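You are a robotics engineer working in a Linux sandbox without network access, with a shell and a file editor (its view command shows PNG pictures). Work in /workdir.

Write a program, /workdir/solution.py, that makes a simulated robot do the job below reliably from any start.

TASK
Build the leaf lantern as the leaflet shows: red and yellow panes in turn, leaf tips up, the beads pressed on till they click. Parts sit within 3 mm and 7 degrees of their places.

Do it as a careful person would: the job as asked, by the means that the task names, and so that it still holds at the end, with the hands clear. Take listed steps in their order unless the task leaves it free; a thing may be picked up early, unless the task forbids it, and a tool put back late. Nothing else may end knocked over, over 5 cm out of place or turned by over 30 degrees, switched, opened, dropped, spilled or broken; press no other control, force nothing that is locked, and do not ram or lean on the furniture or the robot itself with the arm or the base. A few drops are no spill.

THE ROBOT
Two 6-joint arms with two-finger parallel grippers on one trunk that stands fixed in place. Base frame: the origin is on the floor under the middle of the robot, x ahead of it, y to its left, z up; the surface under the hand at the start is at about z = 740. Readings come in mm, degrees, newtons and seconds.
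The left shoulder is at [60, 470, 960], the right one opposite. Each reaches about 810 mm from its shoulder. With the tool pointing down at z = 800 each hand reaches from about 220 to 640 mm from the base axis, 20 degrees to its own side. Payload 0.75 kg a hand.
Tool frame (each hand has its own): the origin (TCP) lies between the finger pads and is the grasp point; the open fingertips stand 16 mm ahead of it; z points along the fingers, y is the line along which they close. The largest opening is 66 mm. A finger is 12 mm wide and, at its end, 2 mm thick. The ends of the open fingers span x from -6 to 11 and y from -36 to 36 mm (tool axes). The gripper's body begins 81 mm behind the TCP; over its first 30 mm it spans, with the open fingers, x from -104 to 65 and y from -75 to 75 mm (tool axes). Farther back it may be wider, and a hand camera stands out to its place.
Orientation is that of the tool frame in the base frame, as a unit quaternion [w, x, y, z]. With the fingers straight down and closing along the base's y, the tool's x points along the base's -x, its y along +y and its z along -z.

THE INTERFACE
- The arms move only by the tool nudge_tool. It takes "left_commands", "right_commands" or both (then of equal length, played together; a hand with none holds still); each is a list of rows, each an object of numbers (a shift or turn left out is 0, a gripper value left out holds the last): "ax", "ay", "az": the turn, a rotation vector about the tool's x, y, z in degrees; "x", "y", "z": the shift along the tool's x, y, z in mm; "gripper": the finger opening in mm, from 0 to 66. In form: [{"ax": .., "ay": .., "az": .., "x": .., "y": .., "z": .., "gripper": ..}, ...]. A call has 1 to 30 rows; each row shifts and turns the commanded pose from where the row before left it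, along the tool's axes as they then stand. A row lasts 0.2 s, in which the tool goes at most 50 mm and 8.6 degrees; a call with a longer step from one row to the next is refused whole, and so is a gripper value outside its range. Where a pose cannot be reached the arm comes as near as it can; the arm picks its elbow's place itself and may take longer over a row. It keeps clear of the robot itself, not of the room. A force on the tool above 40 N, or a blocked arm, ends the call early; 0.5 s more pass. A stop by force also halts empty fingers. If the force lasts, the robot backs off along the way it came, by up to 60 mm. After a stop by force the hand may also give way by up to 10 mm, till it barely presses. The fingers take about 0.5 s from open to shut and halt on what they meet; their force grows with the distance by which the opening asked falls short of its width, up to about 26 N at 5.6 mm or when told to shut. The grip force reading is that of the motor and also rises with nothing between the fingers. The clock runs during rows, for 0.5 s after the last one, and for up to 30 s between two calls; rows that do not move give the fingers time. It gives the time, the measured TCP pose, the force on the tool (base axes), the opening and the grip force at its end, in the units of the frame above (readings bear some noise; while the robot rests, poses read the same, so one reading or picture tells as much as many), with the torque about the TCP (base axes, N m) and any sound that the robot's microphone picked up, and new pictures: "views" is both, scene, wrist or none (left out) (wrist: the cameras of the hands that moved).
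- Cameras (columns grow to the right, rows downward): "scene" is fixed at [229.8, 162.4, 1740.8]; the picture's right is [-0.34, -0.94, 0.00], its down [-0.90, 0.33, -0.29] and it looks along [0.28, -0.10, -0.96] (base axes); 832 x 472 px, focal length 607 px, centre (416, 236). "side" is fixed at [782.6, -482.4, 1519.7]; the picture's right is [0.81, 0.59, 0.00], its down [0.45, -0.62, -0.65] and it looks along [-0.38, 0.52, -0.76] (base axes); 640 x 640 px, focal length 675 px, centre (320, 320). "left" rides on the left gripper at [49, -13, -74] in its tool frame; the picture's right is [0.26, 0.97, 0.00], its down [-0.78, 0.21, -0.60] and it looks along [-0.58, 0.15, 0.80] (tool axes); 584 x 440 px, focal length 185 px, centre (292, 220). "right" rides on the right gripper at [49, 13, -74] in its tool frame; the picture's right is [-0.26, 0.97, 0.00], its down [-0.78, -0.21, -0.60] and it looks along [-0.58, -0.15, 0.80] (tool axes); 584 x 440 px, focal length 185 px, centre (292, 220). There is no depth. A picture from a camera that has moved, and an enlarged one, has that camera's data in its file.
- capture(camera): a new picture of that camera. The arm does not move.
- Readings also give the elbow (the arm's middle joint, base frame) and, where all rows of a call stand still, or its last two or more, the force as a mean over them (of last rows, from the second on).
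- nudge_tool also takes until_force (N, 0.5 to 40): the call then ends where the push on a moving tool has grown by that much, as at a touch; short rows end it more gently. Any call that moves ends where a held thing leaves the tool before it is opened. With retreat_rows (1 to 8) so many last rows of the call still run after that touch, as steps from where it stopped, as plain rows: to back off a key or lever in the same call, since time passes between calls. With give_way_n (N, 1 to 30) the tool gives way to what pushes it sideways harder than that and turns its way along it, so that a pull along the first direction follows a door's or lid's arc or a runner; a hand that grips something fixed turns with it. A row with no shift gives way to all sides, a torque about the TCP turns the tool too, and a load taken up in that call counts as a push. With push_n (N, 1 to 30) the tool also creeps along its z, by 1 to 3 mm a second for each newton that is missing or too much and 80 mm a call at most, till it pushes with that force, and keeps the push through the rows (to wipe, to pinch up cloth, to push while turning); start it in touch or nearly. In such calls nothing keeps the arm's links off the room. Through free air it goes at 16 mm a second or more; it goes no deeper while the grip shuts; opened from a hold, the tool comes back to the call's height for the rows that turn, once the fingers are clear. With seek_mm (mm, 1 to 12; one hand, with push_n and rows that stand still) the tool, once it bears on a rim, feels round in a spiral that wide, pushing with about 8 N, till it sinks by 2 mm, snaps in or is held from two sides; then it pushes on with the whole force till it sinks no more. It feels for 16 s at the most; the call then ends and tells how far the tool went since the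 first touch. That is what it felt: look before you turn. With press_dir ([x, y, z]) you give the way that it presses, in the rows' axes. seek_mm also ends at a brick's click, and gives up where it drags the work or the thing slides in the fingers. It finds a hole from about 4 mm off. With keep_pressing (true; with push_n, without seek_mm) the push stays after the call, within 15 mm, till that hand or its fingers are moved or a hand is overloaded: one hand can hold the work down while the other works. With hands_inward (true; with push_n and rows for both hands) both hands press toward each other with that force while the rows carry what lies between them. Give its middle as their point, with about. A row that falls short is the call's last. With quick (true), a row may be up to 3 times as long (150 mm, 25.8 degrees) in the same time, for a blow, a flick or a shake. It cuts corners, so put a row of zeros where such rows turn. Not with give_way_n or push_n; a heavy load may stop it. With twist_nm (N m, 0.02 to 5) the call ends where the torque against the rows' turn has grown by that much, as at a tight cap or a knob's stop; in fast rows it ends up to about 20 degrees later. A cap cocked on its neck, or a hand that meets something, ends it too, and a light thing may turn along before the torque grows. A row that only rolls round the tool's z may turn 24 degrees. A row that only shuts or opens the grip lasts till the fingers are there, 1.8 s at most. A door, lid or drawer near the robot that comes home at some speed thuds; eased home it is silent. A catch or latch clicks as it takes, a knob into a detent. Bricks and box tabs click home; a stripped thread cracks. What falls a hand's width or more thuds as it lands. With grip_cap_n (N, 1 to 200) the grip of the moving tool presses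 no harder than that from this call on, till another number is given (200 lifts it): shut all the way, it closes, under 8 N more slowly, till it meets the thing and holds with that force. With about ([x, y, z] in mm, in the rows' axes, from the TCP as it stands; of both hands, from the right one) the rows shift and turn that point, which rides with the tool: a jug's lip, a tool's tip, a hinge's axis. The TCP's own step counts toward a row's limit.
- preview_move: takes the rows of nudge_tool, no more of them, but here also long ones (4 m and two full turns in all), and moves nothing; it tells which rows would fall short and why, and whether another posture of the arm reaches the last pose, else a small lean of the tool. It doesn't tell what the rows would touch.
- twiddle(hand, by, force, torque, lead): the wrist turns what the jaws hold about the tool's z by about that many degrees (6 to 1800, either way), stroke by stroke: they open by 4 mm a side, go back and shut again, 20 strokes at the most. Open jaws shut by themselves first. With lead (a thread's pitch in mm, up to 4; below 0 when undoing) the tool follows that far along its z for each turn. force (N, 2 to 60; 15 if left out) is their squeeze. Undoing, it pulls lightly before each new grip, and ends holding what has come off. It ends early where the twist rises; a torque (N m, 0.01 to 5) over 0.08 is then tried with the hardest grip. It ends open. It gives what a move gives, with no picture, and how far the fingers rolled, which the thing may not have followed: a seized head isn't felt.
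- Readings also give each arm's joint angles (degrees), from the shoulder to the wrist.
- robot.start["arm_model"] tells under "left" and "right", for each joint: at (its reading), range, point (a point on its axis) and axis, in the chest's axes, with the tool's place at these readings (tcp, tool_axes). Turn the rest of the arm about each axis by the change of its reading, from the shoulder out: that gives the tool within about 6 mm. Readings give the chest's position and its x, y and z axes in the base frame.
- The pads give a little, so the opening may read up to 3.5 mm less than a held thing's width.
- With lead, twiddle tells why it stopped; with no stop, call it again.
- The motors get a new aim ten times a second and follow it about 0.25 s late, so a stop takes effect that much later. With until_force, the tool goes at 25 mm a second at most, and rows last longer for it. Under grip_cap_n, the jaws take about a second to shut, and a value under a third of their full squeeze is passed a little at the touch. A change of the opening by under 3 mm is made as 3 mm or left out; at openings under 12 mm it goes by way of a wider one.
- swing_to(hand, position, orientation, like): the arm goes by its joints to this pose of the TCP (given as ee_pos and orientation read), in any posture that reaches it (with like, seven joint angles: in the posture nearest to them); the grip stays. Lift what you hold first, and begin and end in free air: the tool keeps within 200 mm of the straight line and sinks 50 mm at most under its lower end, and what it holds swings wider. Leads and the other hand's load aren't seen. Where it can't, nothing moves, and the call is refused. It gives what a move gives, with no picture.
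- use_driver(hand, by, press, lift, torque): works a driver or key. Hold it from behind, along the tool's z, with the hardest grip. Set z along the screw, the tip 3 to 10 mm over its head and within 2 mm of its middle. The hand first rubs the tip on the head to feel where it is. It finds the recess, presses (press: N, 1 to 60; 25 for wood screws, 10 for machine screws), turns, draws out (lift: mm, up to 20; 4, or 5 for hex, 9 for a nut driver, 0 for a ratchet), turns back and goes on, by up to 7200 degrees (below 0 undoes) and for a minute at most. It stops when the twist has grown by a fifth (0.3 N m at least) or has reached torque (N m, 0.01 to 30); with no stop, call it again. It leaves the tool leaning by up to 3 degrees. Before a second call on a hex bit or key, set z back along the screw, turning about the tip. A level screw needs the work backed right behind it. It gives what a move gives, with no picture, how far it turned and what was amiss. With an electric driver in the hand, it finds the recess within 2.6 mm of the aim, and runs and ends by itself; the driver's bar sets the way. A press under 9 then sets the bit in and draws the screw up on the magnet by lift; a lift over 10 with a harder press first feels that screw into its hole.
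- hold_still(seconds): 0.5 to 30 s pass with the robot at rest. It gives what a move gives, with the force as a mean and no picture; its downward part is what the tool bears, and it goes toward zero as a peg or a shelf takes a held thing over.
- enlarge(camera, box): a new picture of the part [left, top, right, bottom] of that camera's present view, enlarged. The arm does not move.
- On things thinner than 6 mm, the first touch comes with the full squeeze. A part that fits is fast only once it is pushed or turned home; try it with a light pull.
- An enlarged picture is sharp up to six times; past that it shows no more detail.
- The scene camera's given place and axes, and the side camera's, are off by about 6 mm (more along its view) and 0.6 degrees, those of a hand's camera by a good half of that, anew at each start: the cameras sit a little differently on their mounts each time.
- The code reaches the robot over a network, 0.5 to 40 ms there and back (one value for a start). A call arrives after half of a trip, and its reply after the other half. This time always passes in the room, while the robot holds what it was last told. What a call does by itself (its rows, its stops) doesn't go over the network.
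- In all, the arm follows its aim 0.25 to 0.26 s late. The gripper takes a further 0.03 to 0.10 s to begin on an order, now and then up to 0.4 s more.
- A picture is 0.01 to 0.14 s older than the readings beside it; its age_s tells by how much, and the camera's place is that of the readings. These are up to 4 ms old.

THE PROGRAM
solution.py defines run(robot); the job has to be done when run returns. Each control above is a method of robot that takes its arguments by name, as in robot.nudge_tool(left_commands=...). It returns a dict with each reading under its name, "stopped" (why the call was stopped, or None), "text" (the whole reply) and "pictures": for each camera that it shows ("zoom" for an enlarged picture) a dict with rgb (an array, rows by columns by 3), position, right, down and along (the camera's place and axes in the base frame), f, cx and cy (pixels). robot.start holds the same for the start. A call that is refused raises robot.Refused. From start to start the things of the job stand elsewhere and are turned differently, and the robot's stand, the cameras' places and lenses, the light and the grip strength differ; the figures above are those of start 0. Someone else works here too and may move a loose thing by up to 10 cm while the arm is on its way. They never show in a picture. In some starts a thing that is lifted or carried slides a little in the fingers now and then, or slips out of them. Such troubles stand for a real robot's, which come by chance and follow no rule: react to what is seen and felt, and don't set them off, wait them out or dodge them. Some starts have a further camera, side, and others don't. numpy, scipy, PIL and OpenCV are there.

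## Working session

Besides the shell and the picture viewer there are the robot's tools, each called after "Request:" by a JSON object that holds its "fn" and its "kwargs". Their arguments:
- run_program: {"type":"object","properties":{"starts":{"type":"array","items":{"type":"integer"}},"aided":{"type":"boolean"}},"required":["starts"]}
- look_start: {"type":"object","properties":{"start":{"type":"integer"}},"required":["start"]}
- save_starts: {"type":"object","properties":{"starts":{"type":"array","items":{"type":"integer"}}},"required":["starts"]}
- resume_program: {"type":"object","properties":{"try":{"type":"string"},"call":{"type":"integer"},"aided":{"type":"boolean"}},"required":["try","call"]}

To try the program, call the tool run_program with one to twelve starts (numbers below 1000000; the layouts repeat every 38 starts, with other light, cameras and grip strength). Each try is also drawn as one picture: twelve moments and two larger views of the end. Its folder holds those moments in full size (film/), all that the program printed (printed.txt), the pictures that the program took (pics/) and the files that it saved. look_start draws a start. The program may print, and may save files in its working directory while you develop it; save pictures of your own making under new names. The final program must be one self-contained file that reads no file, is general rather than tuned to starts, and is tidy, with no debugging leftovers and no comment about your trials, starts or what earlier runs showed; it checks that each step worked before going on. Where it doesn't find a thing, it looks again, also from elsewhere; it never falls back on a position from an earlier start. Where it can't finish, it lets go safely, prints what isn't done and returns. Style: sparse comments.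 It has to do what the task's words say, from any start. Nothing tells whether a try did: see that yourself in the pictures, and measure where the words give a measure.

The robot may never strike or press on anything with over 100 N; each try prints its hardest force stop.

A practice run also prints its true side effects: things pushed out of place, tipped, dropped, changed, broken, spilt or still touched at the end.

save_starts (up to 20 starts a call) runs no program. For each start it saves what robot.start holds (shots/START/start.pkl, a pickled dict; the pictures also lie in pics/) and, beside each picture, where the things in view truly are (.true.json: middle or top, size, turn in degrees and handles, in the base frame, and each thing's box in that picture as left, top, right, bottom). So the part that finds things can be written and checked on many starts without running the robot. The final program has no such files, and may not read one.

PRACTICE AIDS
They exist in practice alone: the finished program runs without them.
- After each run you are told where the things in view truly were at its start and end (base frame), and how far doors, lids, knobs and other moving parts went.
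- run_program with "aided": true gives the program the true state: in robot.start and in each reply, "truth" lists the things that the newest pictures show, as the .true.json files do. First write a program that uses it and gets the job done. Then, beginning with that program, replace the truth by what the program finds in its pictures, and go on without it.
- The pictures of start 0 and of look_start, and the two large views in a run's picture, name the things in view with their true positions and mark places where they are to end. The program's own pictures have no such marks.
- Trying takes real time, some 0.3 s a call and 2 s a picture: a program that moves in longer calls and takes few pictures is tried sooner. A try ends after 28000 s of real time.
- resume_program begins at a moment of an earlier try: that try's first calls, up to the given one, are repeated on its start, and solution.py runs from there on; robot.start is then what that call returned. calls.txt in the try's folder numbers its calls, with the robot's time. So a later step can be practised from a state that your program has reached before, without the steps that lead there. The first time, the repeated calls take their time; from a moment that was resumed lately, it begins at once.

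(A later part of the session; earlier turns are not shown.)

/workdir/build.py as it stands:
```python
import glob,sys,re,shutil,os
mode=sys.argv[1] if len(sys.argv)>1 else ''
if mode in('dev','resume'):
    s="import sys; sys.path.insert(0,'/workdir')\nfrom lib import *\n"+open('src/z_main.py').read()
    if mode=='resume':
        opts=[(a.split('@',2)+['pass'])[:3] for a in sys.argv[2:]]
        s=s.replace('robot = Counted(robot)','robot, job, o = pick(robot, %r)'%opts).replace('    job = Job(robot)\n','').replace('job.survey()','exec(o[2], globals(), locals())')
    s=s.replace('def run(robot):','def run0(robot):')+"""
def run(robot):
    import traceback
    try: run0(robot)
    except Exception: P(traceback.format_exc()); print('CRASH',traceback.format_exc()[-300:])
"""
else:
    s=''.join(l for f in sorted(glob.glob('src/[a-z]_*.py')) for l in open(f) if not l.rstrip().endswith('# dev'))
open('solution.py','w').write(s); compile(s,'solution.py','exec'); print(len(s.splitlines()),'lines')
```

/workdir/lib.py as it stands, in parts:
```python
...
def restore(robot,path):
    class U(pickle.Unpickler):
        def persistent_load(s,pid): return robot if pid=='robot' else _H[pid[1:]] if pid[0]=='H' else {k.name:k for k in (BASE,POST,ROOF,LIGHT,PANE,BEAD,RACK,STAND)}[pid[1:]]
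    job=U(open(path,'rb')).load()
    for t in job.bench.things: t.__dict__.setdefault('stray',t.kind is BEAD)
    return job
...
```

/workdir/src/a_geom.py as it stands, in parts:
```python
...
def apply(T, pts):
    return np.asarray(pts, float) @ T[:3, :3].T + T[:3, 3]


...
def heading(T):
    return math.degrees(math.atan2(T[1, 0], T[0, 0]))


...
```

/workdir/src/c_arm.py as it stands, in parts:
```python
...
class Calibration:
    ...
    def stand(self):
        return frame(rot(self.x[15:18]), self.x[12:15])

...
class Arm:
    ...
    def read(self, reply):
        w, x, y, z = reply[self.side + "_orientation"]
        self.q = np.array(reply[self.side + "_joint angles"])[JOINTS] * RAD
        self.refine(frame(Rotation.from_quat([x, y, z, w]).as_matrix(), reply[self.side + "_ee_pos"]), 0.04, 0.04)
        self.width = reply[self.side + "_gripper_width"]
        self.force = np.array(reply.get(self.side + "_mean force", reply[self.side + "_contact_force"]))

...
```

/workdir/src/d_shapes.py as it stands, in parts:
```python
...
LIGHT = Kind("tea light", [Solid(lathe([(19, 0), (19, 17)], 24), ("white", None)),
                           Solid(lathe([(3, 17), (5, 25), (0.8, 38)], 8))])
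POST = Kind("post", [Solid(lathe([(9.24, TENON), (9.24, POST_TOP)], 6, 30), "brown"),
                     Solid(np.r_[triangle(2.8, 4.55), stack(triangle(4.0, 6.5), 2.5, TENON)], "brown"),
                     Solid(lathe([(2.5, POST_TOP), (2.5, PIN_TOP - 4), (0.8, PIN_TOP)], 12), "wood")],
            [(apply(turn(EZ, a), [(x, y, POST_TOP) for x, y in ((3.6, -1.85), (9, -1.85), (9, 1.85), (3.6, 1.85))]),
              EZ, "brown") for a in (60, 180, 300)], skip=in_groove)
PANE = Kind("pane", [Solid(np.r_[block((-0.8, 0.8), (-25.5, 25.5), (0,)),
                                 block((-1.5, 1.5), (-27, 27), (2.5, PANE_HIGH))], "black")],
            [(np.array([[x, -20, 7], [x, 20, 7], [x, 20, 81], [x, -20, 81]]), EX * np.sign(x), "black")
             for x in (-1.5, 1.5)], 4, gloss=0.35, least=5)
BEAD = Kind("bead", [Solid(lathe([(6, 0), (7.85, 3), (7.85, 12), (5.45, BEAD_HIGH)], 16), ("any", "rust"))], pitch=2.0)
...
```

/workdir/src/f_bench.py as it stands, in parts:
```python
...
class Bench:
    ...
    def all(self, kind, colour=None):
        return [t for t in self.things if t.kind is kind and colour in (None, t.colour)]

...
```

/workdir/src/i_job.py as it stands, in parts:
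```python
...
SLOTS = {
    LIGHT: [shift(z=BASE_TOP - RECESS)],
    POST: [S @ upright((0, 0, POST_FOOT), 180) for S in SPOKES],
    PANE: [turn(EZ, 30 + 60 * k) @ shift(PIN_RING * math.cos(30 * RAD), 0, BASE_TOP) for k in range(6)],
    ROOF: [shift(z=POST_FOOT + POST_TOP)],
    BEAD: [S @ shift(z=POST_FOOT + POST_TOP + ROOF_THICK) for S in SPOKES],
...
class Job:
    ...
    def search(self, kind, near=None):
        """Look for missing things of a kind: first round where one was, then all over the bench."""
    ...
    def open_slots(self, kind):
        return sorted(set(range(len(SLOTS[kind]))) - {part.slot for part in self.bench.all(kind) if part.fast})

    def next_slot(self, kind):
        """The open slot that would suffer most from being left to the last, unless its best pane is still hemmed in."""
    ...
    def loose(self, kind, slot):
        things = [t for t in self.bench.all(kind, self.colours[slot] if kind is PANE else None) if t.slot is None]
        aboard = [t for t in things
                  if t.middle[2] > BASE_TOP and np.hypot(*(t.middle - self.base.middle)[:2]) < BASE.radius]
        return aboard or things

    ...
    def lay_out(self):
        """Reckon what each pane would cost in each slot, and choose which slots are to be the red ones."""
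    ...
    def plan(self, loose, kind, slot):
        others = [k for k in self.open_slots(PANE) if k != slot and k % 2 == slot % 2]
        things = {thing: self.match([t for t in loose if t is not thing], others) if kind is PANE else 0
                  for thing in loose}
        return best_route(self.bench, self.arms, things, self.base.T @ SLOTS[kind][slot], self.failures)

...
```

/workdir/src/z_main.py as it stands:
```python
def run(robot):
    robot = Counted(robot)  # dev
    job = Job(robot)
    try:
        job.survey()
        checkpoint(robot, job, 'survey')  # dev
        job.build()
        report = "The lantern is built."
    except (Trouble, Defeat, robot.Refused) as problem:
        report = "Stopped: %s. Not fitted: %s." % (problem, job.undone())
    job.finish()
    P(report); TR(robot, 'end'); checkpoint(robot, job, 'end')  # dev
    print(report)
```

```bash
cd /workdir && cat lib.py; echo ------; cat plans.py; echo -----; cat src/f_bench.py
```

```text
import glob as _g, pickle, time, sys
for _f in sorted(_g.glob('/workdir/src/[a-y]_*.py')): exec(compile(open(_f).read(),_f,'exec'))
np.set_printoptions(precision=2, suppress=True, linewidth=190)
import json
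from PIL import Image
def loadpic(path):
    d=json.load(open(path[:-4]+'.json')); d['rgb']=np.array(Image.open(path).convert('RGB')); return d

import os
TIMES={}
class Counted:
    """dev wrapper: counts calls, keeps last truth"""
    def __init__(s,robot,n=0):
        s._r=robot; s.n=n; s.start=robot.start; s.Refused=robot.Refused; s.truth={}
    def __getattr__(s,k):
        f=getattr(s._r,k)
        def g(**kw):
            s.n+=1
            t=time.time(); r=f(**kw); x=TIMES.setdefault(k[:3],[0,0]); x[0]+=1; x[1]+=time.time()-t
            if isinstance(r,dict) and r.get('truth'): s.last_truth=r['truth']
            return r
        return g
_out=None
def P(*a):
    global _out
    if _out is None: _out=open('log.txt','w')
    print(*a,file=_out,flush=True)
DEG=np.r_[1,1,1,RAD,RAD,RAD]
import io
class _Pk(pickle.Pickler):
    def persistent_id(s,o):
        if isinstance(o,Counted): return 'robot'
        if isinstance(o,Kind): return 'K'+o.name
        if isinstance(o,Hand): return 'H'+('left' if o.body[-1].middle[1]<0 else 'right')
    def reducer_override(s,o):
        if isinstance(o,type) and o.__name__ in globals() and globals()[o.__name__] is o: return _cls,(o.__name__,)
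        return NotImplemented
def _cls(n): return globals()[n]
_n=[0]
def SHOW(name,views,things,blockers):
    v=views[-1]; _n[0]+=1; os.makedirs('show',exist_ok=True); fn='show/%03d_%s_%s'%(_n[0],name,things[-1].kind.name[:4])
    cv2.imwrite(fn+'.jpg',overlay(v,things,blockers)[...,::-1],[1,92]); print('    #%d'%_n[0],file=_out)
    if KEEP: pickle.dump(([dict(rgb=cv2.imencode('.png',w.rgb)[1],**{k:x for k,x in w.__dict__.items() if k not in('rgb','smooth')}) for w in views],[(t.kind.name,t.T) for t in things],[(s.points,T) for s,T in blockers]),open(fn+'.pkl','wb'))
KEEP=True
MOVES=[]
def loadshow(fn):
    V,TH,BL=pickle.load(open(fn,'rb')); out=[]
    for d in V:
        v=View.__new__(View); v.__dict__.update(d); v.rgb=cv2.imdecode(d['rgb'],1); v.smooth=cv2.GaussianBlur(v.rgb,(0,0),0.7); out.append(v)
    K={k.name:k for k in (BASE,POST,ROOF,LIGHT,PANE,BEAD)}
    return out,[Thing(K[n],T) for n,T in TH],[(Solid(p),T) for p,T in BL]
def ODD(r):
    o=[l for l in r['text'].split('\n') if l.strip() and not l.startswith(('stops so far','t:','left_','right_','chest','left joints','right joints','truth'))]
    if o or r['stopped']: P('  !!',r['stopped'],' | '.join(o)[:300])
def checkpoint(robot,state,name=''):
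    with open('ck_%04d.pkl'%robot.n,'wb') as f: _Pk(f).dump(state)
    pickle.dump(MOVES,open('moves.pkl','wb')); P('checkpoint',robot.n,name,'cpu',round(time.process_time()),{k:(v[0],round(v[1]/v[0],2)) for k,v in TIMES.items()})
def restore(robot,path):
    class U(pickle.Unpickler):
        def persistent_load(s,pid): return robot if pid=='robot' else _H[pid[1:]] if pid[0]=='H' else {k.name:k for k in (BASE,POST,ROOF,LIGHT,PANE,BEAD,RACK,STAND)}[pid[1:]]
    job=U(open(path,'rb')).load()
    for t in job.bench.things: t.__dict__.setdefault('stray',t.kind is BEAD)
    return job
def box(c,s): return np.array(list(itertools.product(*[(c[i]-s[i],c[i]+s[i]) for i in range(3)])))
def aim(a,eye,target,prefer=None):
    """dev: tool pose whose camera at eye looks roughly at target"""
    best=None
    z0=unit(np.array(target,float)-eye)
    for dx in (0,-15,15,-30,30):
      for roll in range(0,360,10):
        x=unit(np.cross(z0,EZ) if abs(z0[2])<0.95 else np.cross(z0,EX)); C=frame(np.c_[x,np.cross(z0,x),z0],eye)@turn(EZ,roll)@turn(EX,dx)
        T=C@inv(a.cal.lens()); q=a.reachable(T)
        if q is None: continue
        low=apply(T,np.r_[box((0,0,-40),(15,45,56)),box((-20,0,-110),(85,75,30))])[:,2].min()
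        c=abs(dx)*0.02+abs(q[3])+abs(q[5])*0.5+max(0,30-low)*0.2+(prefer(T) if prefer else 0)
        if best is None or c<best[0]: best=c,T,low
    return best[1]
def loadviews(run):
    out=[]
    for d in pickle.load(open(run+'/views.pkl','rb')):
        v=View.__new__(View); v.__dict__.update(d); out.append(v)
        if not hasattr(v,'smooth'):
            v.free=True; v.smooth=cv2.GaussianBlur(v.rgb,(0,0),0.7); v.balance(np.array([0,0,4.6])); v.mask(_H[v.side].seen_solids(v.tool,v.width))
    return out
def rectify(v,T,xr,yr,S,grid=None,gamma=1.0):
    """dev: picture of the plane z=0 of frame T; x to the right, y up"""
    a,b=np.meshgrid(np.arange(xr[0],xr[1],1/S),np.arange(yr[1],yr[0],-1/S))
    px=v.project(apply(T,np.stack([a,b,0*a],-1))).astype(np.float32)
    im=cv2.remap((255*(v.rgb/255.)**gamma).astype(np.uint8),px[...,0],px[...,1],cv2.INTER_CUBIC)
    if grid:
        o=im.copy()
        for k in np.arange(math.ceil(xr[0]/grid)*grid,xr[1],grid):
            u=int(round((k-xr[0])*S)); cv2.line(o,(u,0),(u,9999),(0,255,255) if k else (255,0,0),1); cv2.putText(im,'%g'%k,(u,12),0,0.38,(255,0,255)); cv2.putText(o,'%g'%k,(u,12),0,0.38,(255,0,255))
        for k in np.arange(math.ceil(yr[0]/grid)*grid,yr[1],grid):
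            u=int(round((yr[1]-k)*S)); cv2.line(o,(0,u),(9999,u),(0,255,255) if k else (255,0,0),1); cv2.putText(im,'%g'%k,(0,u),0,0.38,(255,0,255)); cv2.putText(o,'%g'%k,(0,u),0,0.38,(255,0,255))
        im=cv2.addWeighted(im,0.55,o,0.45,0)
    return im
def side_of(v,T):
    """dev: frame whose xy plane holds T's z axis (as y) and faces the camera"""
    eye=apply(inv(T),v.T[:3,3]); n=unit(np.array([eye[0],eye[1],0])); return T@frame(np.c_[np.cross(EZ,n),EZ,n])
def odd(a): return [l for l in a.heard.split('\n') if not l.startswith(('t:','left_','right_','chest','left joints','right joints')) and 'chest axes' not in l]
_H={k:Hand(k) for k in ('left','right')}
def overlay(v,things,blockers=(),S=1,crop=None):
    """dev: outline points drawn on the picture"""
    im=cv2.resize(v.rgb,None,fx=S,fy=S,interpolation=cv2.INTER_CUBIC)
    at,n,c=outline(v,things,list(blockers)); px=(v.project(at)+0.5)*S-0.5
    for p in px: cv2.circle(im,tuple((p*16).astype(int).tolist()),12,(0,255,255),-1,cv2.LINE_AA,4)
    if crop is not None and len(px):
        lo=np.maximum(px.min(0)-crop,0).astype(int); hi=(px.max(0)+crop).astype(int); im=im[lo[1]:hi[1],lo[0]:hi[0]]
    return np.ascontiguousarray(im)
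_TB={}
def TR(robot,tag=''):
    """dev: true state of the parts in the lantern, relative to the base"""
    t=getattr(robot,'__dict__',{}).get('last_truth') or []
    for x in t:
        if x['name']=='lantern base': _TB['b']=x
    if 'b' not in _TB: return
    b=_TB['b']; c=np.array(b['centre']); out=['base %d,%d/%d/%d'%(*c[:2],b['yaw'],b['tilt'])]
    for x in t:
        d=np.array(x['centre'])-c; r=np.hypot(*d[:2]); a=math.degrees(math.atan2(d[1],d[0]))
        if r<90 and x is not b and 'light' not in x['name']:
            out.append('%s@%d r%d z%d t%d'%(x['name'].split()[-1][:2],round(a)%360,round(r),x['foot_top_z'][0]-749,x['tilt']))
    P('   T',tag,' | '.join(sorted(out)))
def pick(robot,options):
    """dev: restore the checkpoint that matches the robot's present joint angles"""
    best=None
    for o in options:
        r=Counted(robot,int(o[1])); job=restore(r,'/workdir/runs/%s/ck_%04d.pkl'%(o[0],int(o[1])))
        d=sum(np.abs(a.q-np.array(robot.start[a.side+'_joint angles'])[JOINTS]*RAD).sum() for a in job.arms)
        if best is None or d<best[0]: best=d,r,job,o
    P('resumed',best[3],best[0]); return best[1:]
def loaddrop(fn):
    V,TH,(low,high),ex=pickle.load(open(fn,'rb')); out=[]
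    for d in V:
        v=View.__new__(View); v.__dict__.update(d); v.rgb=cv2.imdecode(d['rgb'],1); v.smooth=cv2.GaussianBlur(v.rgb,(0,0),0.7); out.append(v)
    K={k.name:k for k in (BASE,POST,ROOF,LIGHT,PANE,BEAD,RACK,STAND)}
    b=Bench.__new__(Bench); b.low,b.high=low,high; b.things=[Thing(K[n],T,c) for n,T,c in TH]; ex['kind']=K[ex['kind']]
    return out,b,ex
def tile(ims,cols,w,h,fn='pics/m.png',labels=None):
    o=[]
    for i,im in enumerate(ims):
        s=min(w/im.shape[1],h/im.shape[0]); im=cv2.resize(im,None,fx=s,fy=s,interpolation=cv2.INTER_AREA)[:h,:w]
        im=np.ascontiguousarray(np.pad(im,((0,h-im.shape[0]),(0,w-im.shape[1]),(0,0))))
        if labels: cv2.putText(im,labels[i],(3,14),0,0.5,(0,0,0),3); cv2.putText(im,labels[i],(3,14),0,0.5,(255,255,255),1)
        o.append(im)
    while len(o)%cols: o.append(o[0]*0)
    Image.fromarray(np.vstack([np.hstack(o[i:i+cols]) for i in range(0,len(o),cols)])).save(fn)
------
"""offline: plan the whole job from a survey checkpoint; list the steps with a stretched elbow"""
import lib
from lib import *
import glob,re,sys
extra=float(sys.argv[1]); old=lib.strain
lib.strain=lambda q: old(q)+extra*soft(q[2]/RAD,27,19)
lib.P=lambda *a:None
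for d in sys.argv[2:]:
    d='runs/'+d; n=int(re.search(r'checkpoint (\d+) survey',open(d+'/log.txt').read()).group(1))
    job=restore(None,d+'/ck_%04d.pkl'%n); t0=time.time(); total=0; low=[]; worst=0
    for kind in (LIGHT,POST,PANE,ROOF,BEAD):
        if kind is PANE: job.lay_out()
        while job.open_slots(kind):
            k=job.next_slot(kind); loose=job.loose(kind,k)
            if not loose: break
            f=job.plan(loose,kind,k)
            if not f: low.append((kind.name,k,'NONE')); break
            thing,steps,cost=f; total+=len(steps)
            for s in steps:
                if s.verb=='offer': continue
                rise=HANDLING[kind].clear if s.verb=='fit' else HANDLING[kind].lift
                e=min(s.arm.reachable(raised(s.T@s.grasp.pose,r),1,0)[2]/RAD for r in (0,rise))
                if e<25: low.append('%s%d %s %.0f'%(kind.name[:2],k,s.verb,e))
            thing.T,thing.slot,thing.fast=job.base.T@SLOTS[kind][k],k,True
    print(d[9:],extra,'steps',total,low,round(time.time()-t0),flush=True)
-----


# ---------------------------------------------------------------- the bench

# How a thing stands. Its cues are colours (None for a pane's own) at heights, each with a radius;
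# good is the share of its outline that has to show.
Posture = collections.namedtuple("Posture", "foot cues yaws good")
ON_SIDE, OVER = turn(EY, -90), turn(EY, 180)
ALL_ROUND, SIXTH = range(0, 360, 30), range(0, 60, 15)
POSTURES = {
    BASE: Posture(0, [("wood", BASE_TOP, 35)], SIXTH, 0.42),
    POST: Posture(1, [("brown", z, 3) for z in (30, 55, 80, 100)], (0, 30), 0.42),
    ROOF: Posture(0, [("brown", 17, 6), ("brown", 29, 6), ("wood", ROOF_THICK, 25)], SIXTH, 0.42),
    LIGHT: Posture(0, [("white", 17, 9)], [0], 0.58),
    PANE: Posture(0, [(None, z, 3) for z in (40, 50, 75)], range(0, 180, 30), 0.42),
    BEAD: Posture(0, [("orange", 6, 4)], [0], 0.32),
}

# For a thing that lies anyhow: points that have a colour, and points near them that haven't.
Patch = collections.namedtuple("Patch", "colour inside outside")
PATCHES = {
    POST: [Patch("brown", np.r_[block((0,), (0,), (2, 6, 96, 100)), lathe([(4, z) for z in range(16, 100, 26)], 3)],
                 np.r_[lathe([(14, z) for z in range(5, 100, 30)], 4),
                       block((0,), (0,), (-12, -8, -4, 106, 110, 114))])],
    PANE: [Patch(None, np.r_[block((0,), (-16, 0, 16), (13, 75)), block((0,), (-11, 11), (33.5, 43)),
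                             block((0,), (0,), (40, 55))],
                 np.r_[block((0,), (-24, 24), (13, 44, 75)), block((0,), (-10, 10), (3, 24, 57, 63, 85))])],
    ROOF: [Patch("brown", lathe([(6, 14), (6, 27)], 4), np.r_[ring(19, 24), block((0,), (0,), (-4, 39))]),
           Patch("wood", np.r_[ring(62, 3, 12), ring(18, 3, 4)], ring(85, 3, 12))],
    LIGHT: [Patch("white", lathe([(14, 4), (14, 13)]), np.r_[ring(26, 8), ring(12, -8), ring(12, 26)])],
    BEAD: [Patch("orange", lathe([(3, 5), (3, 11)], 3), np.r_[ring(13, 8), block((0,), (0,), (-5, 21))])],
}
SPINS = {ROOF: SIXTH, POST: (0, 30)}


def patch_centre(kind):
    levels = PATCHES[kind][0].inside[:, 2]
    return shift(z=(levels.min() + levels.max()) / 2)


def contrast(kind, hazes, poses):
    """How well a thing's patches of colour match, for each of these poses of their centre."""
    def placed(pts):
        return (pts - patch_centre(kind)[:3, 3]) @ poses[:, :3, :3].transpose(0, 2, 1) + poses[:, None, :3, 3]

    return np.mean([haze(placed(patch.inside)).mean(1) - haze(placed(patch.outside)).mean(1)
                    for haze, patch in zip(hazes, PATCHES[kind])], 0)


def nearest_views(views, point, most=6):
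    views = [v for v in views if v.shows(v.project(point))]
    return sorted(views, key=lambda v: np.linalg.norm(v.T[:3, 3] - point) / v.f)[:most]


def groove_heading(views, post):
    """A standing post's heading, from the three notches in its top."""
    pts, total = post.T[:3, 3] + ring(6, POST_TOP, 72), np.zeros(72)
    for view in nearest_views(views, pts.mean(0), 8):
        px, eye = view.project(pts), view.T[:3, 3]
        shown = view.shows(px) & ~hidden(eye, pts, post.solids[2:], 0.7)
        if shown.mean() > 0.6:
            tone = tones(view.colours(px[None])[0])
            odd = np.minimum(np.linalg.norm(tone - np.median(tone[shown], 0), axis=1), 0.6)
            total += shown * (odd - odd[shown].mean()) * (view.f / np.linalg.norm(eye - pts[0])) ** 2
    return np.angle(total @ np.exp(15j * RAD * np.arange(72))) / 3 / RAD - 60


def groove_roll(views, post, blockers=()):
    """How far a post is turned about its axis from its pose, by its dark grooves; and how clear they are."""
    pts, total = apply(post.T, [ring(8.2, z, 72) for z in range(18, 100, 5)]), np.zeros(72)
    for view in views:
        eye, px = view.T[:3, 3], view.project(pts)
        shown = view.shows(px) & ~hidden(eye, pts.reshape(-1, 3), blockers, 1).reshape(-1, 72)
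        shown &= (unit(eye - pts) * (ring(1, 0, 72) @ post.T[:3, :3].T)).sum(-1) > 0.4
        light = tones(view.colours(px))[..., 2]
        dark = np.clip(np.minimum(np.roll(light, 5, 1), np.roll(light, -5, 1)) - light - 0.1, 0, 1)
        total += (dark * shown).mean(0)
    wave = total @ np.exp(15j * RAD * np.arange(72))
    return wrap(np.angle(wave) / 3 / RAD - 60, 120), abs(wave)


def leaf_tip(views, pane):
    """Above 0 if a pane's leaf points along its z, going by the lobes beside the stem."""
    vote = 0
    for view in views:
        sight = unit(apply(inv(pane.T), view.T[:3, 3]) - PANE.middle)
        lobes = block((1.5 * np.sign(sight[0]),), (-10.5, 10.5), (32, 33, 34))
        px = view.project(apply(pane.T, [lobes, lobes * (1, 1, -1) + (0, 0, PANE_HIGH)]))
        redness = tones(view.colours(px))[..., :2].sum(-1)
        vote += abs(sight[0]) * np.mean((redness[0] - redness[1]) * view.shows(px).all(0))
    return vote


def hollowness(views, bead, height, outward):
    """How much darker the middle of a bead's end is than its rim, by each view that faces it, and how squarely."""
    for view in views:
        pts = apply(bead.T, np.r_[ring(1.2, height, 12), ring(4.3, height, 12)])
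        facing = outward * bead.T[:3, 2] @ unit(view.T[:3, 3] - pts.mean(0))
        if facing > 0.25 and view.shows(view.project(pts)).all():
            light = tones(view.colours(view.project(pts)[None])[0])[:, 2]
            yield np.median(light[12:]) - np.median(light[:12]), facing


class Bench:
    """What is known of the mat and the things on it."""

    def __init__(self, views, trunk):
        xs, ys = np.arange(150, 800, 3.0), np.arange(-700, 800, 3.0)
        labels, count = ndimage.label(ndimage.binary_opening(mosaic(views, "green", 0, xs, ys) > 0.5))
        if not count:
            raise Trouble("the mat was not found")
        i, j = np.nonzero(labels == np.argmax(np.bincount(labels[labels > 0])))
        self.low, self.high = np.array([xs[i.min()], ys[j.min()]]), np.array([xs[i.max()], ys[j.max()]])
        (x0, y0), (x1, y1) = self.low - 2, self.high + 2
        leaflet = np.r_[block((x1 + 10, x1 + 300), (y0, y1), (TABLE,)), block((x1 + 165, x1 + 300), (y0, y1), (270,))]
        self.fixed = trunk + [(Solid(pts), np.eye(4)) for pts in (
            block((x0, x1), (y0, y1), (-60, 0)), block((-400, 900), (-900, 900), (-200, TABLE)), leaflet,
            block((x0, x1 + 100), (y1 + 45, y1 + 700), (TABLE, 40)))]
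        self.things = []

    def grounds(self, xy, unsure=0.0):
        """The levels on which a thing may stand there."""
        inside = min((xy[:2] - self.low).min(), (self.high - xy[:2]).min()) + 1
        return [z for z, possible in ((0.0, inside >= -unsure), (TABLE, inside < unsure)) if possible]

    def spread(self, shares):
        """Two points across the mat at each of these shares of its length."""
        return [np.r_[self.low + (self.high - self.low) * (u, v), 30] for v in shares for u in (0.25, 0.75)]

    def all(self, kind, colour=None):
        return [t for t in self.things if t.kind is kind and colour in (None, t.colour)]

    def solids(self, *but):
        return [s for t in self.things if t not in but for s in t.solids]

    def obstacles(self, *but):
        return Obstacles(self.fixed + self.solids(*but))

    def refit(self, thing, views, shifts, turns, blockers=()):
        middle = shift(*thing.middle)
        found = fit([thing], views, self.solids(thing) + list(blockers), middle, doubt(shifts, turns))
        return found._replace(T=found.T @ inv(middle) @ thing.T)

    def pose_bead(self, bead, views):
        """Fit a bead that may stand either way up or lie; its hole tells its foot. Also how clear that is."""
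        centred = shift(z=-BEAD_HIGH / 2)
        bead.T = self.refit(bead, views, (4, 4, 4), (0, 0, 0)).T
        middle = shift(*bead.middle)
        fits = []
        for R in [np.eye(4), OVER] + [turn(EZ, yaw) @ ON_SIDE for yaw in ALL_ROUND]:
            bead.T = middle @ R @ centred
            fits.append(self.refit(bead, views, (1, 1, 1), (9, 9, 9)))
        bead.T = max(fits, key=lambda f: f.share).T
        votes = [outward * facing * (0.35 - min(darker, 0.7)) for height, outward in ((0, -1), (BEAD_HIGH, 1))
                 for darker, facing in hollowness(views, bead, height, outward)]
        if sum(votes) < 0:
            bead.T = bead.T @ inv(centred) @ OVER @ centred
        found = self.refit(bead, views, (1, 1, 1), (6, 6, 6))
        bead.T = found.T
        axis = steady = found.T[:3, 2]
        if abs(axis[2]) > 0.98:
            steady = EZ * np.sign(axis[2])
        elif abs(axis[2]) < 0.15:
            steady = unit(axis * (1, 1, 0))
        middle = bead.middle
        level = min(self.grounds(middle, 8), key=lambda z: abs(z + BEAD_HIGH / 2 - middle[2]))
        if abs(level + BEAD_HIGH / 2 - middle[2]) < 2.5:
            middle[2] = level + BEAD_HIGH / 2
        bead.T = shift(*middle) @ frame(rot(np.cross(axis, steady)) @ found.T[:3, :3]) @ centred
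        return found.share, abs(sum(votes))

    def find(self, views, kind, wanted, colour=None):
        """Things of a kind, not known yet, that the views show."""
        xs, ys = (np.arange(a - 80, b + 80, 2.0) for a, b in zip(self.low, self.high))
        beside = kind not in (POST, PANE)
        low, high = self.low - np.array((50, 60)) * beside, self.high + np.array((15, 45)) * beside
        region = np.outer((xs > low[0]) & (xs < high[0]), (ys > low[1]) & (ys < high[1]))
        posture, found = POSTURES[kind], []
        score = np.prod([ndimage.gaussian_filter(mosaic(views, name or colour, z, xs, ys, self.solids()), radius / 2)
                         for name, z, radius in posture.cues], 0) ** (1 / len(posture.cues))
        size = posture.cues[0][2]
        score = (score - ndimage.gaussian_filter(score, size * 2)) * region
        for x, y in peaks(score, xs, ys, 10 + size, 0.12, 2 * wanted + 5):
            if len(found) == wanted:
                break
            tries = [Thing(kind, upright((x, y, z + posture.foot), yaw), colour)
                     for yaw in posture.yaws for z in self.grounds(np.array([x, y]), 12)]
            near = nearest_views(views, tries[0].middle)
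            spread, tilt, yaw = 2 + size / 3, 1.5 * (kind is PANE), 10 * (len(posture.yaws) > 1)
            fits = [self.refit(t, near, (spread, spread, 0), (tilt, tilt, yaw)) for t in tries]
            best = max(fits, key=lambda f: f.share)
            thing = Thing(kind, best.T, colour)
            if kind is POST:
                thing.T = upright(thing.T[:3, 3], groove_heading(views, thing))
                thing.T = self.refit(thing, near, (0.5, 0.5, 0), (0, 0, 7)).T
            P('   cand',kind.name,x,y,0,best.T[:3,3],round(heading(thing.T)),round(best.share,2),best.count)  # dev
            if best.share > posture.good and not any(np.linalg.norm(t.middle - thing.middle) < 13 for t in self.things):
                found.append(thing)
                self.things.append(thing)
        return found

    def hazes(self, views, thing):
        alike = [s for t in self.all(thing.kind, thing.colour) if t is not thing for s in t.solids]
        return [Haze(views, patch.colour or thing.colour, self.solids(thing), alike) for patch in PATCHES[thing.kind]]

    def pose_fallen(self, thing, views):
        """Fit a thing near its pose, either way up. Tells how much of its outline shows, and how its colours match."""
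        kind, hazes, centre = thing.kind, self.hazes(views, thing), patch_centre(thing.kind)

        def refined(T, shifts, turns):
            thing.T = T
            found = self.refit(thing, views, (shifts,) * 3, (turns,) * 3)
            return found.share, contrast(kind, hazes, (found.T @ centre)[None])[0], found.T

        def over(T):
            return T @ centre @ OVER @ inv(centre)

        ends = []
        for T in [thing.T] if kind is PANE else [T for T in (thing.T, over(thing.T)) if lean(T) < 150]:
            thing.T = max((refined(T @ turn(EZ, spin), 3, 4) for spin in SPINS.get(kind, [0])), key=lambda f: f[0])[2]
            if kind is POST:
                thing.T = thing.T @ turn(EZ, groove_roll(views, thing)[0])
            elif kind is PANE and leaf_tip(views, thing) < 0:
                thing.T = over(thing.T)
            ends.append(refined(thing.T, 1.5, 2))
        share, matched, thing.T = max(ends, key=lambda f: f[0] + f[1] / 2)
        P('   ends', np.round([e[:2] for e in ends], 2).ravel())  # dev
        return share, matched

    def fallen(self, views, kind, colour):
        """A thing of a kind, not known yet, that lies anyhow and anywhere; None if the views show none."""
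        thing, zs = Thing(kind, np.eye(4), colour, stray=True), np.arange(TABLE + 1, 170, 5.0)
        xs, ys = (np.arange(a - 70, b + 70, 5.0) for a, b in zip(self.low, self.high))
        cells = np.stack(np.meshgrid(xs, ys, zs, indexing="ij"), -1)
        volume = ndimage.gaussian_filter(self.hazes(views, thing)[0](cells), 1.2)
        volume -= ndimage.gaussian_filter(volume, 4)
        for x, y in peaks(volume.max(2), xs, ys, 25, 0.05, 10):
            point = np.array([x, y, zs[volume[xs == x][0, ys == y].argmax()]])
            near = nearest_views(views, point)
            thing.T = seek(functools.partial(contrast, kind, self.hazes(near, thing)), point) @ inv(patch_centre(kind))
            share, matched = self.pose_fallen(thing, near)
            P('   fallen', point, thing.middle, round(lean(thing.T)), round(share, 2), round(matched, 2))  # dev
            clear = all(solid.distance(apply(inv(T), [thing.middle]))[0] > -3 for solid, T in self.solids())
            if clear and share > POSTURES[kind].good and matched > max(0.28, 0.85 - share):
                thing.origin = thing.T
                return thing

    def find_again(self, views, kind, colour):
        """Look for a lost thing both as standing and as fallen, and keep what fits better."""
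        standing = self.find(views, kind, 1, colour)
        self.things = [t for t in self.things if t not in standing]
        near = (0.5, 0.5, 0.5)
        found = [(self.refit(t, nearest_views(views, t.middle), near, near).share + 0.08 * (t in standing), t)
                 for t in standing + [self.fallen(views, kind, colour)] if t]
        P('   again', [(round(s, 2), t.middle) for s, t in found])  # dev
        self.things += [max(found, key=lambda f: f[0])[1]] if found else []
        return bool(found)

    def add_holders(self):
        """The racks and stands under the posts and panes. The racks' sockets lie alike, and square to their row."""
        posts = self.all(POST)
        common = np.angle(sum(np.exp(3j * RAD * heading(post.T)) for post in posts)) / 3 / RAD
        for post in posts:
            to = min((p.middle - post.middle for p in posts if p is not post), key=np.linalg.norm, default=EY)
            row, own = math.degrees(math.atan2(to[1], to[0])), heading(post.T)
            own = common if abs(wrap(own - common, 120)) < 40 else own
            post.T = post.origin = upright(post.T[:3, 3], own - wrap(own - row, 30))
            self.things.append(Thing(RACK, upright(post.T[:3, 3], row)))
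        self.things += [Thing(STAND, pane.T) for pane in self.all(PANE)]
```

```bash
cd /workdir && cat src/z_main.py; python3 build.py dev && sed -i 's/job.build()/pass/; s/job.finish()/pass/' solution.py && cat solution.py
```

```text
def run(robot):
    robot = Counted(robot)  # dev
    job = Job(robot)
    try:
        job.survey()
        checkpoint(robot, job, 'survey')  # dev
        job.build()
        report = "The lantern is built."
    except (Trouble, Defeat, robot.Refused) as problem:
        report = "Stopped: %s. Not fitted: %s." % (problem, job.undone())
    job.finish()
    P(report); TR(robot, 'end'); checkpoint(robot, job, 'end')  # dev
    print(report)
22 lines
import sys; sys.path.insert(0,'/workdir')
from lib import *


def run0(robot):
    robot = Counted(robot)  # dev
    job = Job(robot)
    try:
        job.survey()
        checkpoint(robot, job, 'survey')  # dev
        pass
        report = "The lantern is built."
    except (Trouble, Defeat, robot.Refused) as problem:
        report = "Stopped: %s. Not fitted: %s." % (problem, job.undone())
    pass
    P(report); TR(robot, 'end'); checkpoint(robot, job, 'end')  # dev
    print(report)

def run(robot):
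    import traceback
    try: run0(robot)
    except Exception: P(traceback.format_exc()); print('CRASH',traceback.format_exc()[-300:])
```

Request:
{"fn": "run_program", "kwargs": {"starts": [37,3001,30], "aided": true}}

```text
start 37: the program ran to its end; ended at 72 s after 37 calls; force stops 0; side effects: none; picture: runs/044_start37/film.png
truly, at the start (base frame, mm): lantern base middle [482.0, 140.0, 763.0], turned -90.0 degrees; electric tea light middle [323.0, 112.0, 768.0], turned -64.0 degrees; grooved post middle [492.0, 420.0, 809.0], turned -90.0 degrees; grooved post middle [492.0, 365.0, 809.0], turned -90.0 degrees; grooved post middle [492.0, 310.0, 809.0], turned -90.0 degrees; grooved post middle [572.0, 420.0, 809.0], turned -90.0 degrees; grooved post middle [572.0, 365.0, 809.0], turned -90.0 degrees; grooved post middle [572.0, 310.0, 809.0], turned -90.0 degrees; red leaf pane middle [463.0, -5.0, 793.0], turned -90.0 degrees; yellow leaf pane middle [568.0, -5.0, 793.0], turned -90.0 degrees; red leaf pane middle [463.0, -90.0, 793.0], turned -90.0 degrees; yellow leaf pane middle [568.0, -90.0, 793.0], turned -90.0 degrees; red leaf pane middle [463.0, -175.0, 793.0], turned -90.0 degrees; yellow leaf pane middle [568.0, -175.0, 793.0], turned -90.0 degrees; lantern roof middle [339.0, 343.0, 764.0], turned 176.0 degrees; wooden bead middle [382.0, -133.0, 757.0], turned 140.0 degrees
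truly, at the end (base frame, mm): lantern base middle [482.0, 140.0, 763.0], turned -90.0 degrees; electric tea light middle [323.0, 112.0, 768.0], turned -64.0 degrees; grooved post middle [492.0, 420.0, 809.0], turned -90.0 degrees; grooved post middle [492.0, 365.0, 809.0], turned -90.0 degrees; grooved post middle [492.0, 310.0, 809.0], turned -90.0 degrees; grooved post middle [572.0, 420.0, 809.0], turned -90.0 degrees; grooved post middle [572.0, 365.0, 809.0], turned -90.0 degrees; grooved post middle [572.0, 310.0, 809.0], turned -90.0 degrees; red leaf pane middle [463.0, -5.0, 793.0], turned -90.0 degrees; yellow leaf pane middle [568.0, -5.0, 793.0], turned -90.0 degrees; red leaf pane middle [463.0, -90.0, 793.0], turned -90.0 degrees; yellow leaf pane middle [568.0, -90.0, 793.0], turned -90.0 degrees; red leaf pane middle [463.0, -175.0, 793.0], turned -90.0 degrees; yellow leaf pane middle [568.0, -175.0, 793.0], turned -90.0 degrees; lantern roof middle [339.0, 343.0, 764.0], turned 176.0 degrees; wooden bead middle [382.0, -133.0, 757.0], turned 140.0 degrees
The lantern is built.

start 3001: the program ran to its end; ended at 76 s after 38 calls; force stops 0; side effects: none; picture: runs/044_start3001/film.png
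truly, at the start (base frame, mm): lantern base middle [482.0, 140.0, 763.0], turned -90.0 degrees; electric tea light middle [323.0, 112.0, 768.0], turned -64.0 degrees; grooved post middle [492.0, 420.0, 809.0], turned -90.0 degrees; grooved post middle [492.0, 365.0, 809.0], turned -90.0 degrees; grooved post middle [492.0, 310.0, 809.0], turned -90.0 degrees; grooved post middle [572.0, 420.0, 809.0], turned -90.0 degrees; grooved post middle [572.0, 365.0, 809.0], turned -90.0 degrees; grooved post middle [572.0, 310.0, 809.0], turned -90.0 degrees; red leaf pane middle [463.0, -5.0, 793.0], turned -90.0 degrees; yellow leaf pane middle [568.0, -5.0, 793.0], turned -90.0 degrees; red leaf pane middle [463.0, -90.0, 793.0], turned -90.0 degrees; yellow leaf pane middle [568.0, -90.0, 793.0], turned -90.0 degrees; red leaf pane middle [463.0, -175.0, 793.0], turned -90.0 degrees; yellow leaf pane middle [568.0, -175.0, 793.0], turned -90.0 degrees; lantern roof middle [339.0, 343.0, 764.0], turned 176.0 degrees; wooden bead middle [382.0, -133.0, 757.0], turned 140.0 degrees
truly, at the end (base frame, mm): lantern base middle [482.0, 140.0, 763.0], turned -90.0 degrees; electric tea light middle [323.0, 112.0, 768.0], turned -64.0 degrees; grooved post middle [492.0, 420.0, 809.0], turned -90.0 degrees; grooved post middle [492.0, 365.0, 809.0], turned -90.0 degrees; grooved post middle [492.0, 310.0, 809.0], turned -90.0 degrees; grooved post middle [572.0, 420.0, 809.0], turned -90.0 degrees; grooved post middle [572.0, 365.0, 809.0], turned -90.0 degrees; grooved post middle [572.0, 310.0, 809.0], turned -90.0 degrees; red leaf pane middle [463.0, -5.0, 793.0], turned -90.0 degrees; yellow leaf pane middle [568.0, -5.0, 793.0], turned -90.0 degrees; red leaf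 pane middle [463.0, -90.0, 793.0], turned -90.0 degrees; yellow leaf pane middle [568.0, -90.0, 793.0], turned -90.0 degrees; red leaf pane middle [463.0, -175.0, 793.0], turned -90.0 degrees; yellow leaf pane middle [568.0, -175.0, 793.0], turned -90.0 degrees; lantern roof middle [339.0, 343.0, 764.0], turned 176.0 degrees; wooden bead middle [382.0, -133.0, 757.0], turned 140.0 degrees
The lantern is built.

start 30: the program ran to its end; ended at 74 s after 38 calls; force stops 0; side effects: none; picture: runs/044_start30/film.png
truly, at the start (base frame, mm): lantern base middle [482.0, 140.0, 763.0], turned -90.0 degrees; electric tea light middle [328.0, 164.0, 768.0], turned -46.0 degrees; grooved post middle [492.0, 420.0, 809.0], turned -90.0 degrees; grooved post middle [492.0, 365.0, 809.0], turned -90.0 degrees; grooved post middle [492.0, 310.0, 809.0], turned -90.0 degrees; grooved post middle [572.0, 420.0, 809.0], turned -90.0 degrees; grooved post middle [572.0, 365.0, 809.0], turned -90.0 degrees; grooved post middle [572.0, 310.0, 809.0], turned -90.0 degrees; red leaf pane middle [463.0, -5.0, 793.0], turned -90.0 degrees; yellow leaf pane middle [568.0, -5.0, 793.0], turned -90.0 degrees; red leaf pane middle [463.0, -90.0, 793.0], turned -90.0 degrees; yellow leaf pane middle [568.0, -90.0, 793.0], turned -90.0 degrees; red leaf pane middle [463.0, -175.0, 793.0], turned -90.0 degrees; yellow leaf pane middle [568.0, -175.0, 793.0], turned -90.0 degrees; lantern roof middle [338.0, 371.0, 764.0], turned 24.0 degrees; wooden bead middle [434.0, -202.0, 757.0], turned -83.0 degrees
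truly, at the end (base frame, mm): lantern base middle [482.0, 140.0, 763.0], turned -90.0 degrees; electric tea light middle [328.0, 164.0, 768.0], turned -46.0 degrees; grooved post middle [492.0, 420.0, 809.0], turned -90.0 degrees; grooved post middle [492.0, 365.0, 809.0], turned -90.0 degrees; grooved post middle [492.0, 310.0, 809.0], turned -90.0 degrees; grooved post middle [572.0, 420.0, 809.0], turned -90.0 degrees; grooved post middle [572.0, 365.0, 809.0], turned -90.0 degrees; grooved post middle [572.0, 310.0, 809.0], turned -90.0 degrees; red leaf pane middle [463.0, -5.0, 793.0], turned -90.0 degrees; yellow leaf pane middle [568.0, -5.0, 793.0], turned -90.0 degrees; red leaf pane middle [463.0, -90.0, 793.0], turned -90.0 degrees; yellow leaf pane middle [568.0, -90.0, 793.0], turned -90.0 degrees; red leaf pane middle [463.0, -175.0, 793.0], turned -90.0 degrees; yellow leaf pane middle [568.0, -175.0, 793.0], turned -90.0 degrees; lantern roof middle [338.0, 371.0, 764.0], turned 24.0 degrees; wooden bead middle [434.0, -202.0, 757.0], turned -83.0 degrees
The lantern is built.
```

```bash
cd /workdir && python3 build.py && cat > t55.py <<'E'
import lib
from lib import *
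import glob,re,sys
lib.P=lambda *a:None
for d in sys.argv[1:]:
    d='runs/'+d; n=int(re.search(r'checkpoint (\d+) survey',open(d+'/log.txt').read()).group(1))
    job=restore(None,d+'/ck_%04d.pkl'%n); t0=time.time()
    print(d,'base',job.base.T[:3,3],round(heading(job.base.T)),'mat',job.bench.low,job.bench.high,'stand',[apply(a.cal.stand(), a.chain.shoulder) for a in job.arms])
    print(' beads',[t.T[:2,3].round() for t in job.bench.all(BEAD)])
    for kind in (LIGHT,POST):
        for k,t in enumerate(job.bench.all(kind)): t.T,t.slot,t.fast=job.base.T@SLOTS[kind][k],k,True
    job.lay_out(); print(job.colours,round(time.time()-t0))
    print('slots',[ (job.base.T@S)[:2,3].round() for S in SLOTS[PANE]])
    for p in job.bench.all(PANE): print(p.colour,p.T[:2,3].round(),[round(job.costs[p,k],1) for k in range(6)])
    kind=PANE
    while job.open_slots(kind):
        k=job.next_slot(kind); loose=job.loose(kind,k)
        f=job.plan(loose,kind,k)
        if not f: print(k,'NONE'); break
        thing,steps,cost=f
        print(k,thing.colour,thing.T[:2,3].round(),round(cost,1),[(s.verb,s.arm.side[0],s.grasp.name,s.grasp.slack) for s in steps],round(time.time()-t0),flush=True)
        thing.T,thing.slot,thing.fast=job.base.T@SLOTS[kind][k],k,True
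E
(python3 t55.py 044_start37 044_start30 > a.txt &  python3 t55.py 044_start3001 > b.txt; wait); cat a.txt b.txt
```

```text
2496 lines
runs/044_start37 base [470.23 150.34  -0.  ] 30 mat [ 282. -208.] [606. 509.] stand [array([ 43.07, 477.95, 212.15]), array([  37.79, -462.27,  213.39])]
 beads [array([ 370., -123.]), array([ 294., -158.]), array([286., -95.]), array([ 386., -185.]), array([ 586., -114.]), array([479., -56.])]
['yellow', 'red', 'yellow', 'red', 'yellow', 'red'] 52
slots [array([497., 197.]), array([443., 197.]), array([417., 150.]), array([443., 104.]), array([497., 104.]), array([524., 150.])]
red [451.   5.] [np.float64(1.8), np.float64(2.1), np.float64(2.1), np.float64(1.8), np.float64(4.1), np.float64(2.5)]
red [450. -80.] [np.float64(10.9), np.float64(5.1), np.float64(5.2), np.float64(5.9), np.float64(5.1), np.float64(5.1)]
red [ 450. -165.] [np.float64(10.9), np.float64(11.0), np.float64(6.7), np.float64(6.1), np.float64(6.2), np.float64(10.9)]
yellow [555.   5.] [80, 80, 80, 80, 80, 80]
yellow [555. -80.] [np.float64(10.8), np.float64(10.8), np.float64(6.5), np.float64(5.7), np.float64(6.1), np.float64(10.8)]
yellow [ 555. -165.] [np.float64(10.8), np.float64(10.8), np.float64(6.5), np.float64(5.9), np.float64(6.1), np.float64(10.8)]
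4 yellow [ 555. -165.] 92.6 [('take', 'r', ((0, 0, 76), 90, 52, (2, 8)), 0), ('fit', 'r', ((0, 0, 76), 90, 52, (2, 8)), 0)] 56
5 red [451.   5.] 13.8 [('take', 'l', ((0, 0, 76), 90, 15, (2, 8)), 0), ('fit', 'l', ((0, 0, 76), 90, 15, (2, 8)), 0)] 59
3 red [ 450. -165.] 11.2 [('take', 'r', ((0, 0, 77), 0, 42, (2, 10)), 0), ('fit', 'r', ((0, 0, 77), 0, 42, (2, 10)), 0)] 62
1 red [450. -80.] 5.1 [('take', 'l', ((0, 0, 76), 90, 42, (2, 8)), 0), ('fit', 'l', ((0, 0, 76), 90, 42, (2, 8)), 0)] 64
2 yellow [555. -80.] 86.5 [('take', 'r', ((0, 0, 76), 90, 62, (2, 8)), 0), ('fit', 'r', ((0, 0, 76), 90, 62, (2, 8)), 0)] 66
0 NONE
runs/044_start30 base [470.21 150.33  -0.  ] 30 mat [ 282. -208.] [606. 509.] stand [array([ 52.61, 479.8 , 211.7 ]), array([  50.04, -464.11,  212.83])]
 beads [array([ 269., -202.]), array([ 347., -190.]), array([ 612., -166.]), array([ 422., -192.]), array([349., -52.]), array([487., -65.])]
['yellow', 'red', 'yellow', 'red', 'yellow', 'red'] 100
slots [array([497., 197.]), array([443., 197.]), array([417., 150.]), array([443., 104.]), array([497., 104.]), array([524., 150.])]
red [450.   5.] [np.float64(2.4), np.float64(2.8), np.float64(2.7), np.float64(2.5), np.float64(4.1), np.float64(2.9)]
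red [450. -80.] [np.float64(11.4), np.float64(4.9), np.float64(5.0), np.float64(6.1), np.float64(4.9), np.float64(4.8)]
red [ 450. -165.] [np.float64(11.1), np.float64(11.0), np.float64(6.4), np.float64(6.5), np.float64(6.0), np.float64(10.9)]
yellow [555.   5.] [np.float64(24.4), np.float64(24.7), np.float64(10.6), np.float64(24.5), np.float64(10.8), np.float64(24.9)]
yellow [556. -80.] [np.float64(10.9), np.float64(10.8), np.float64(6.2), np.float64(6.0), np.float64(5.8), np.float64(10.6)]
yellow [ 555. -165.] [np.float64(11.0), np.float64(10.9), np.float64(6.3), np.float64(6.3), np.float64(5.9), np.float64(10.8)]
4 yellow [ 555. -165.] 27.4 [('take', 'r', ((0, 0, 76), 90, 52, (2, 8)), 0), ('fit', 'r', ((0, 0, 76), 90, 52, (2, 8)), 0)] 104
5 red [450.   5.] 14.3 [('take', 'l', ((0, 0, 76), 90, 15, (2, 8)), 0), ('fit', 'l', ((0, 0, 76), 90, 15, (2, 8)), 0)] 107
3 red [ 450. -165.] 11.4 [('take', 'r', ((0, 0, 77), 0, 42, (2, 10)), 0), ('fit', 'r', ((0, 0, 77), 0, 42, (2, 10)), 0)] 110
1 red [450. -80.] 4.9 [('take', 'l', ((0, 0, 76), 90, 42, (2, 8)), 0), ('fit', 'l', ((0, 0, 76), 90, 42, (2, 8)), 0)] 112
0 yellow [556. -80.] 21.5 [('take', 'r', ((0, -16, 40), 90, 62, (2, 8)), 0), ('offer', 'r', ((0, -16, 40), 90, 62, (2, 8)), 0), ('take', 'l', ((0, 0, 76), 90, 30, (2, 8)), 0), ('fit', 'l', ((0, 0, 76), 90, 30, (2, 8)), 0)] 115
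2 yellow [555.   5.] 10.6 [('take', 'r', ((0, -14, 74), 90, 52, (2, 8)), 1), ('fit', 'r', ((0, -14, 74), 90, 52, (2, 8)), 1)] 118
runs/044_start3001 base [470.16 150.27  -0.  ] 30 mat [ 282. -208.] [609. 509.] stand [array([ 42.58, 477.98, 211.02]), array([  38.14, -460.35,  211.54])]
 beads [array([ 294., -158.]), array([286., -95.]), array([ 370., -123.]), array([ 386., -185.]), array([ 586., -114.]), array([479., -56.])]
['yellow', 'red', 'yellow', 'red', 'yellow', 'red'] 52
slots [array([497., 197.]), array([443., 197.]), array([416., 150.]), array([443., 104.]), array([497., 104.]), array([524., 150.])]
red [450.   5.] [np.float64(2.8), np.float64(3.1), np.float64(3.1), np.float64(2.8), np.float64(4.1), np.float64(3.6)]
red [450. -80.] [np.float64(10.9), np.float64(5.1), np.float64(5.2), np.float64(5.9), np.float64(5.1), np.float64(5.1)]
red [ 450. -165.] [np.float64(10.9), np.float64(10.9), np.float64(6.6), np.float64(6.1), np.float64(6.1), np.float64(10.9)]
yellow [555.   5.] [80, 80, 80, 80, 80, 80]
yellow [555. -80.] [np.float64(10.7), np.float64(10.7), np.float64(6.4), np.float64(5.8), np.float64(5.9), np.float64(10.7)]
yellow [ 555. -165.] [np.float64(10.8), np.float64(10.8), np.float64(6.5), np.float64(5.9), np.float64(6.0), np.float64(10.8)]
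4 yellow [ 555. -165.] 92.4 [('take', 'r', ((0, 0, 76), 90, 52, (2, 8)), 0), ('fit', 'r', ((0, 0, 76), 90, 52, (2, 8)), 0)] 56
5 red [450.   5.] 14.9 [('take', 'l', ((0, 0, 76), 90, 15, (2, 8)), 0), ('fit', 'l', ((0, 0, 76), 90, 15, (2, 8)), 0)] 59
3 red [ 450. -165.] 11.3 [('take', 'r', ((0, 0, 77), 0, 42, (2, 10)), 0), ('fit', 'r', ((0, 0, 77), 0, 42, (2, 10)), 0)] 62
1 red [450. -80.] 5.1 [('take', 'l', ((0, 0, 76), 90, 42, (2, 8)), 0), ('fit', 'l', ((0, 0, 76), 90, 42, (2, 8)), 0)] 64
2 yellow [555. -80.] 86.4 [('take', 'r', ((0, 0, 76), 90, 62, (2, 8)), 0), ('fit', 'r', ((0, 0, 76), 90, 62, (2, 8)), 0)] 66
0 NONE
```

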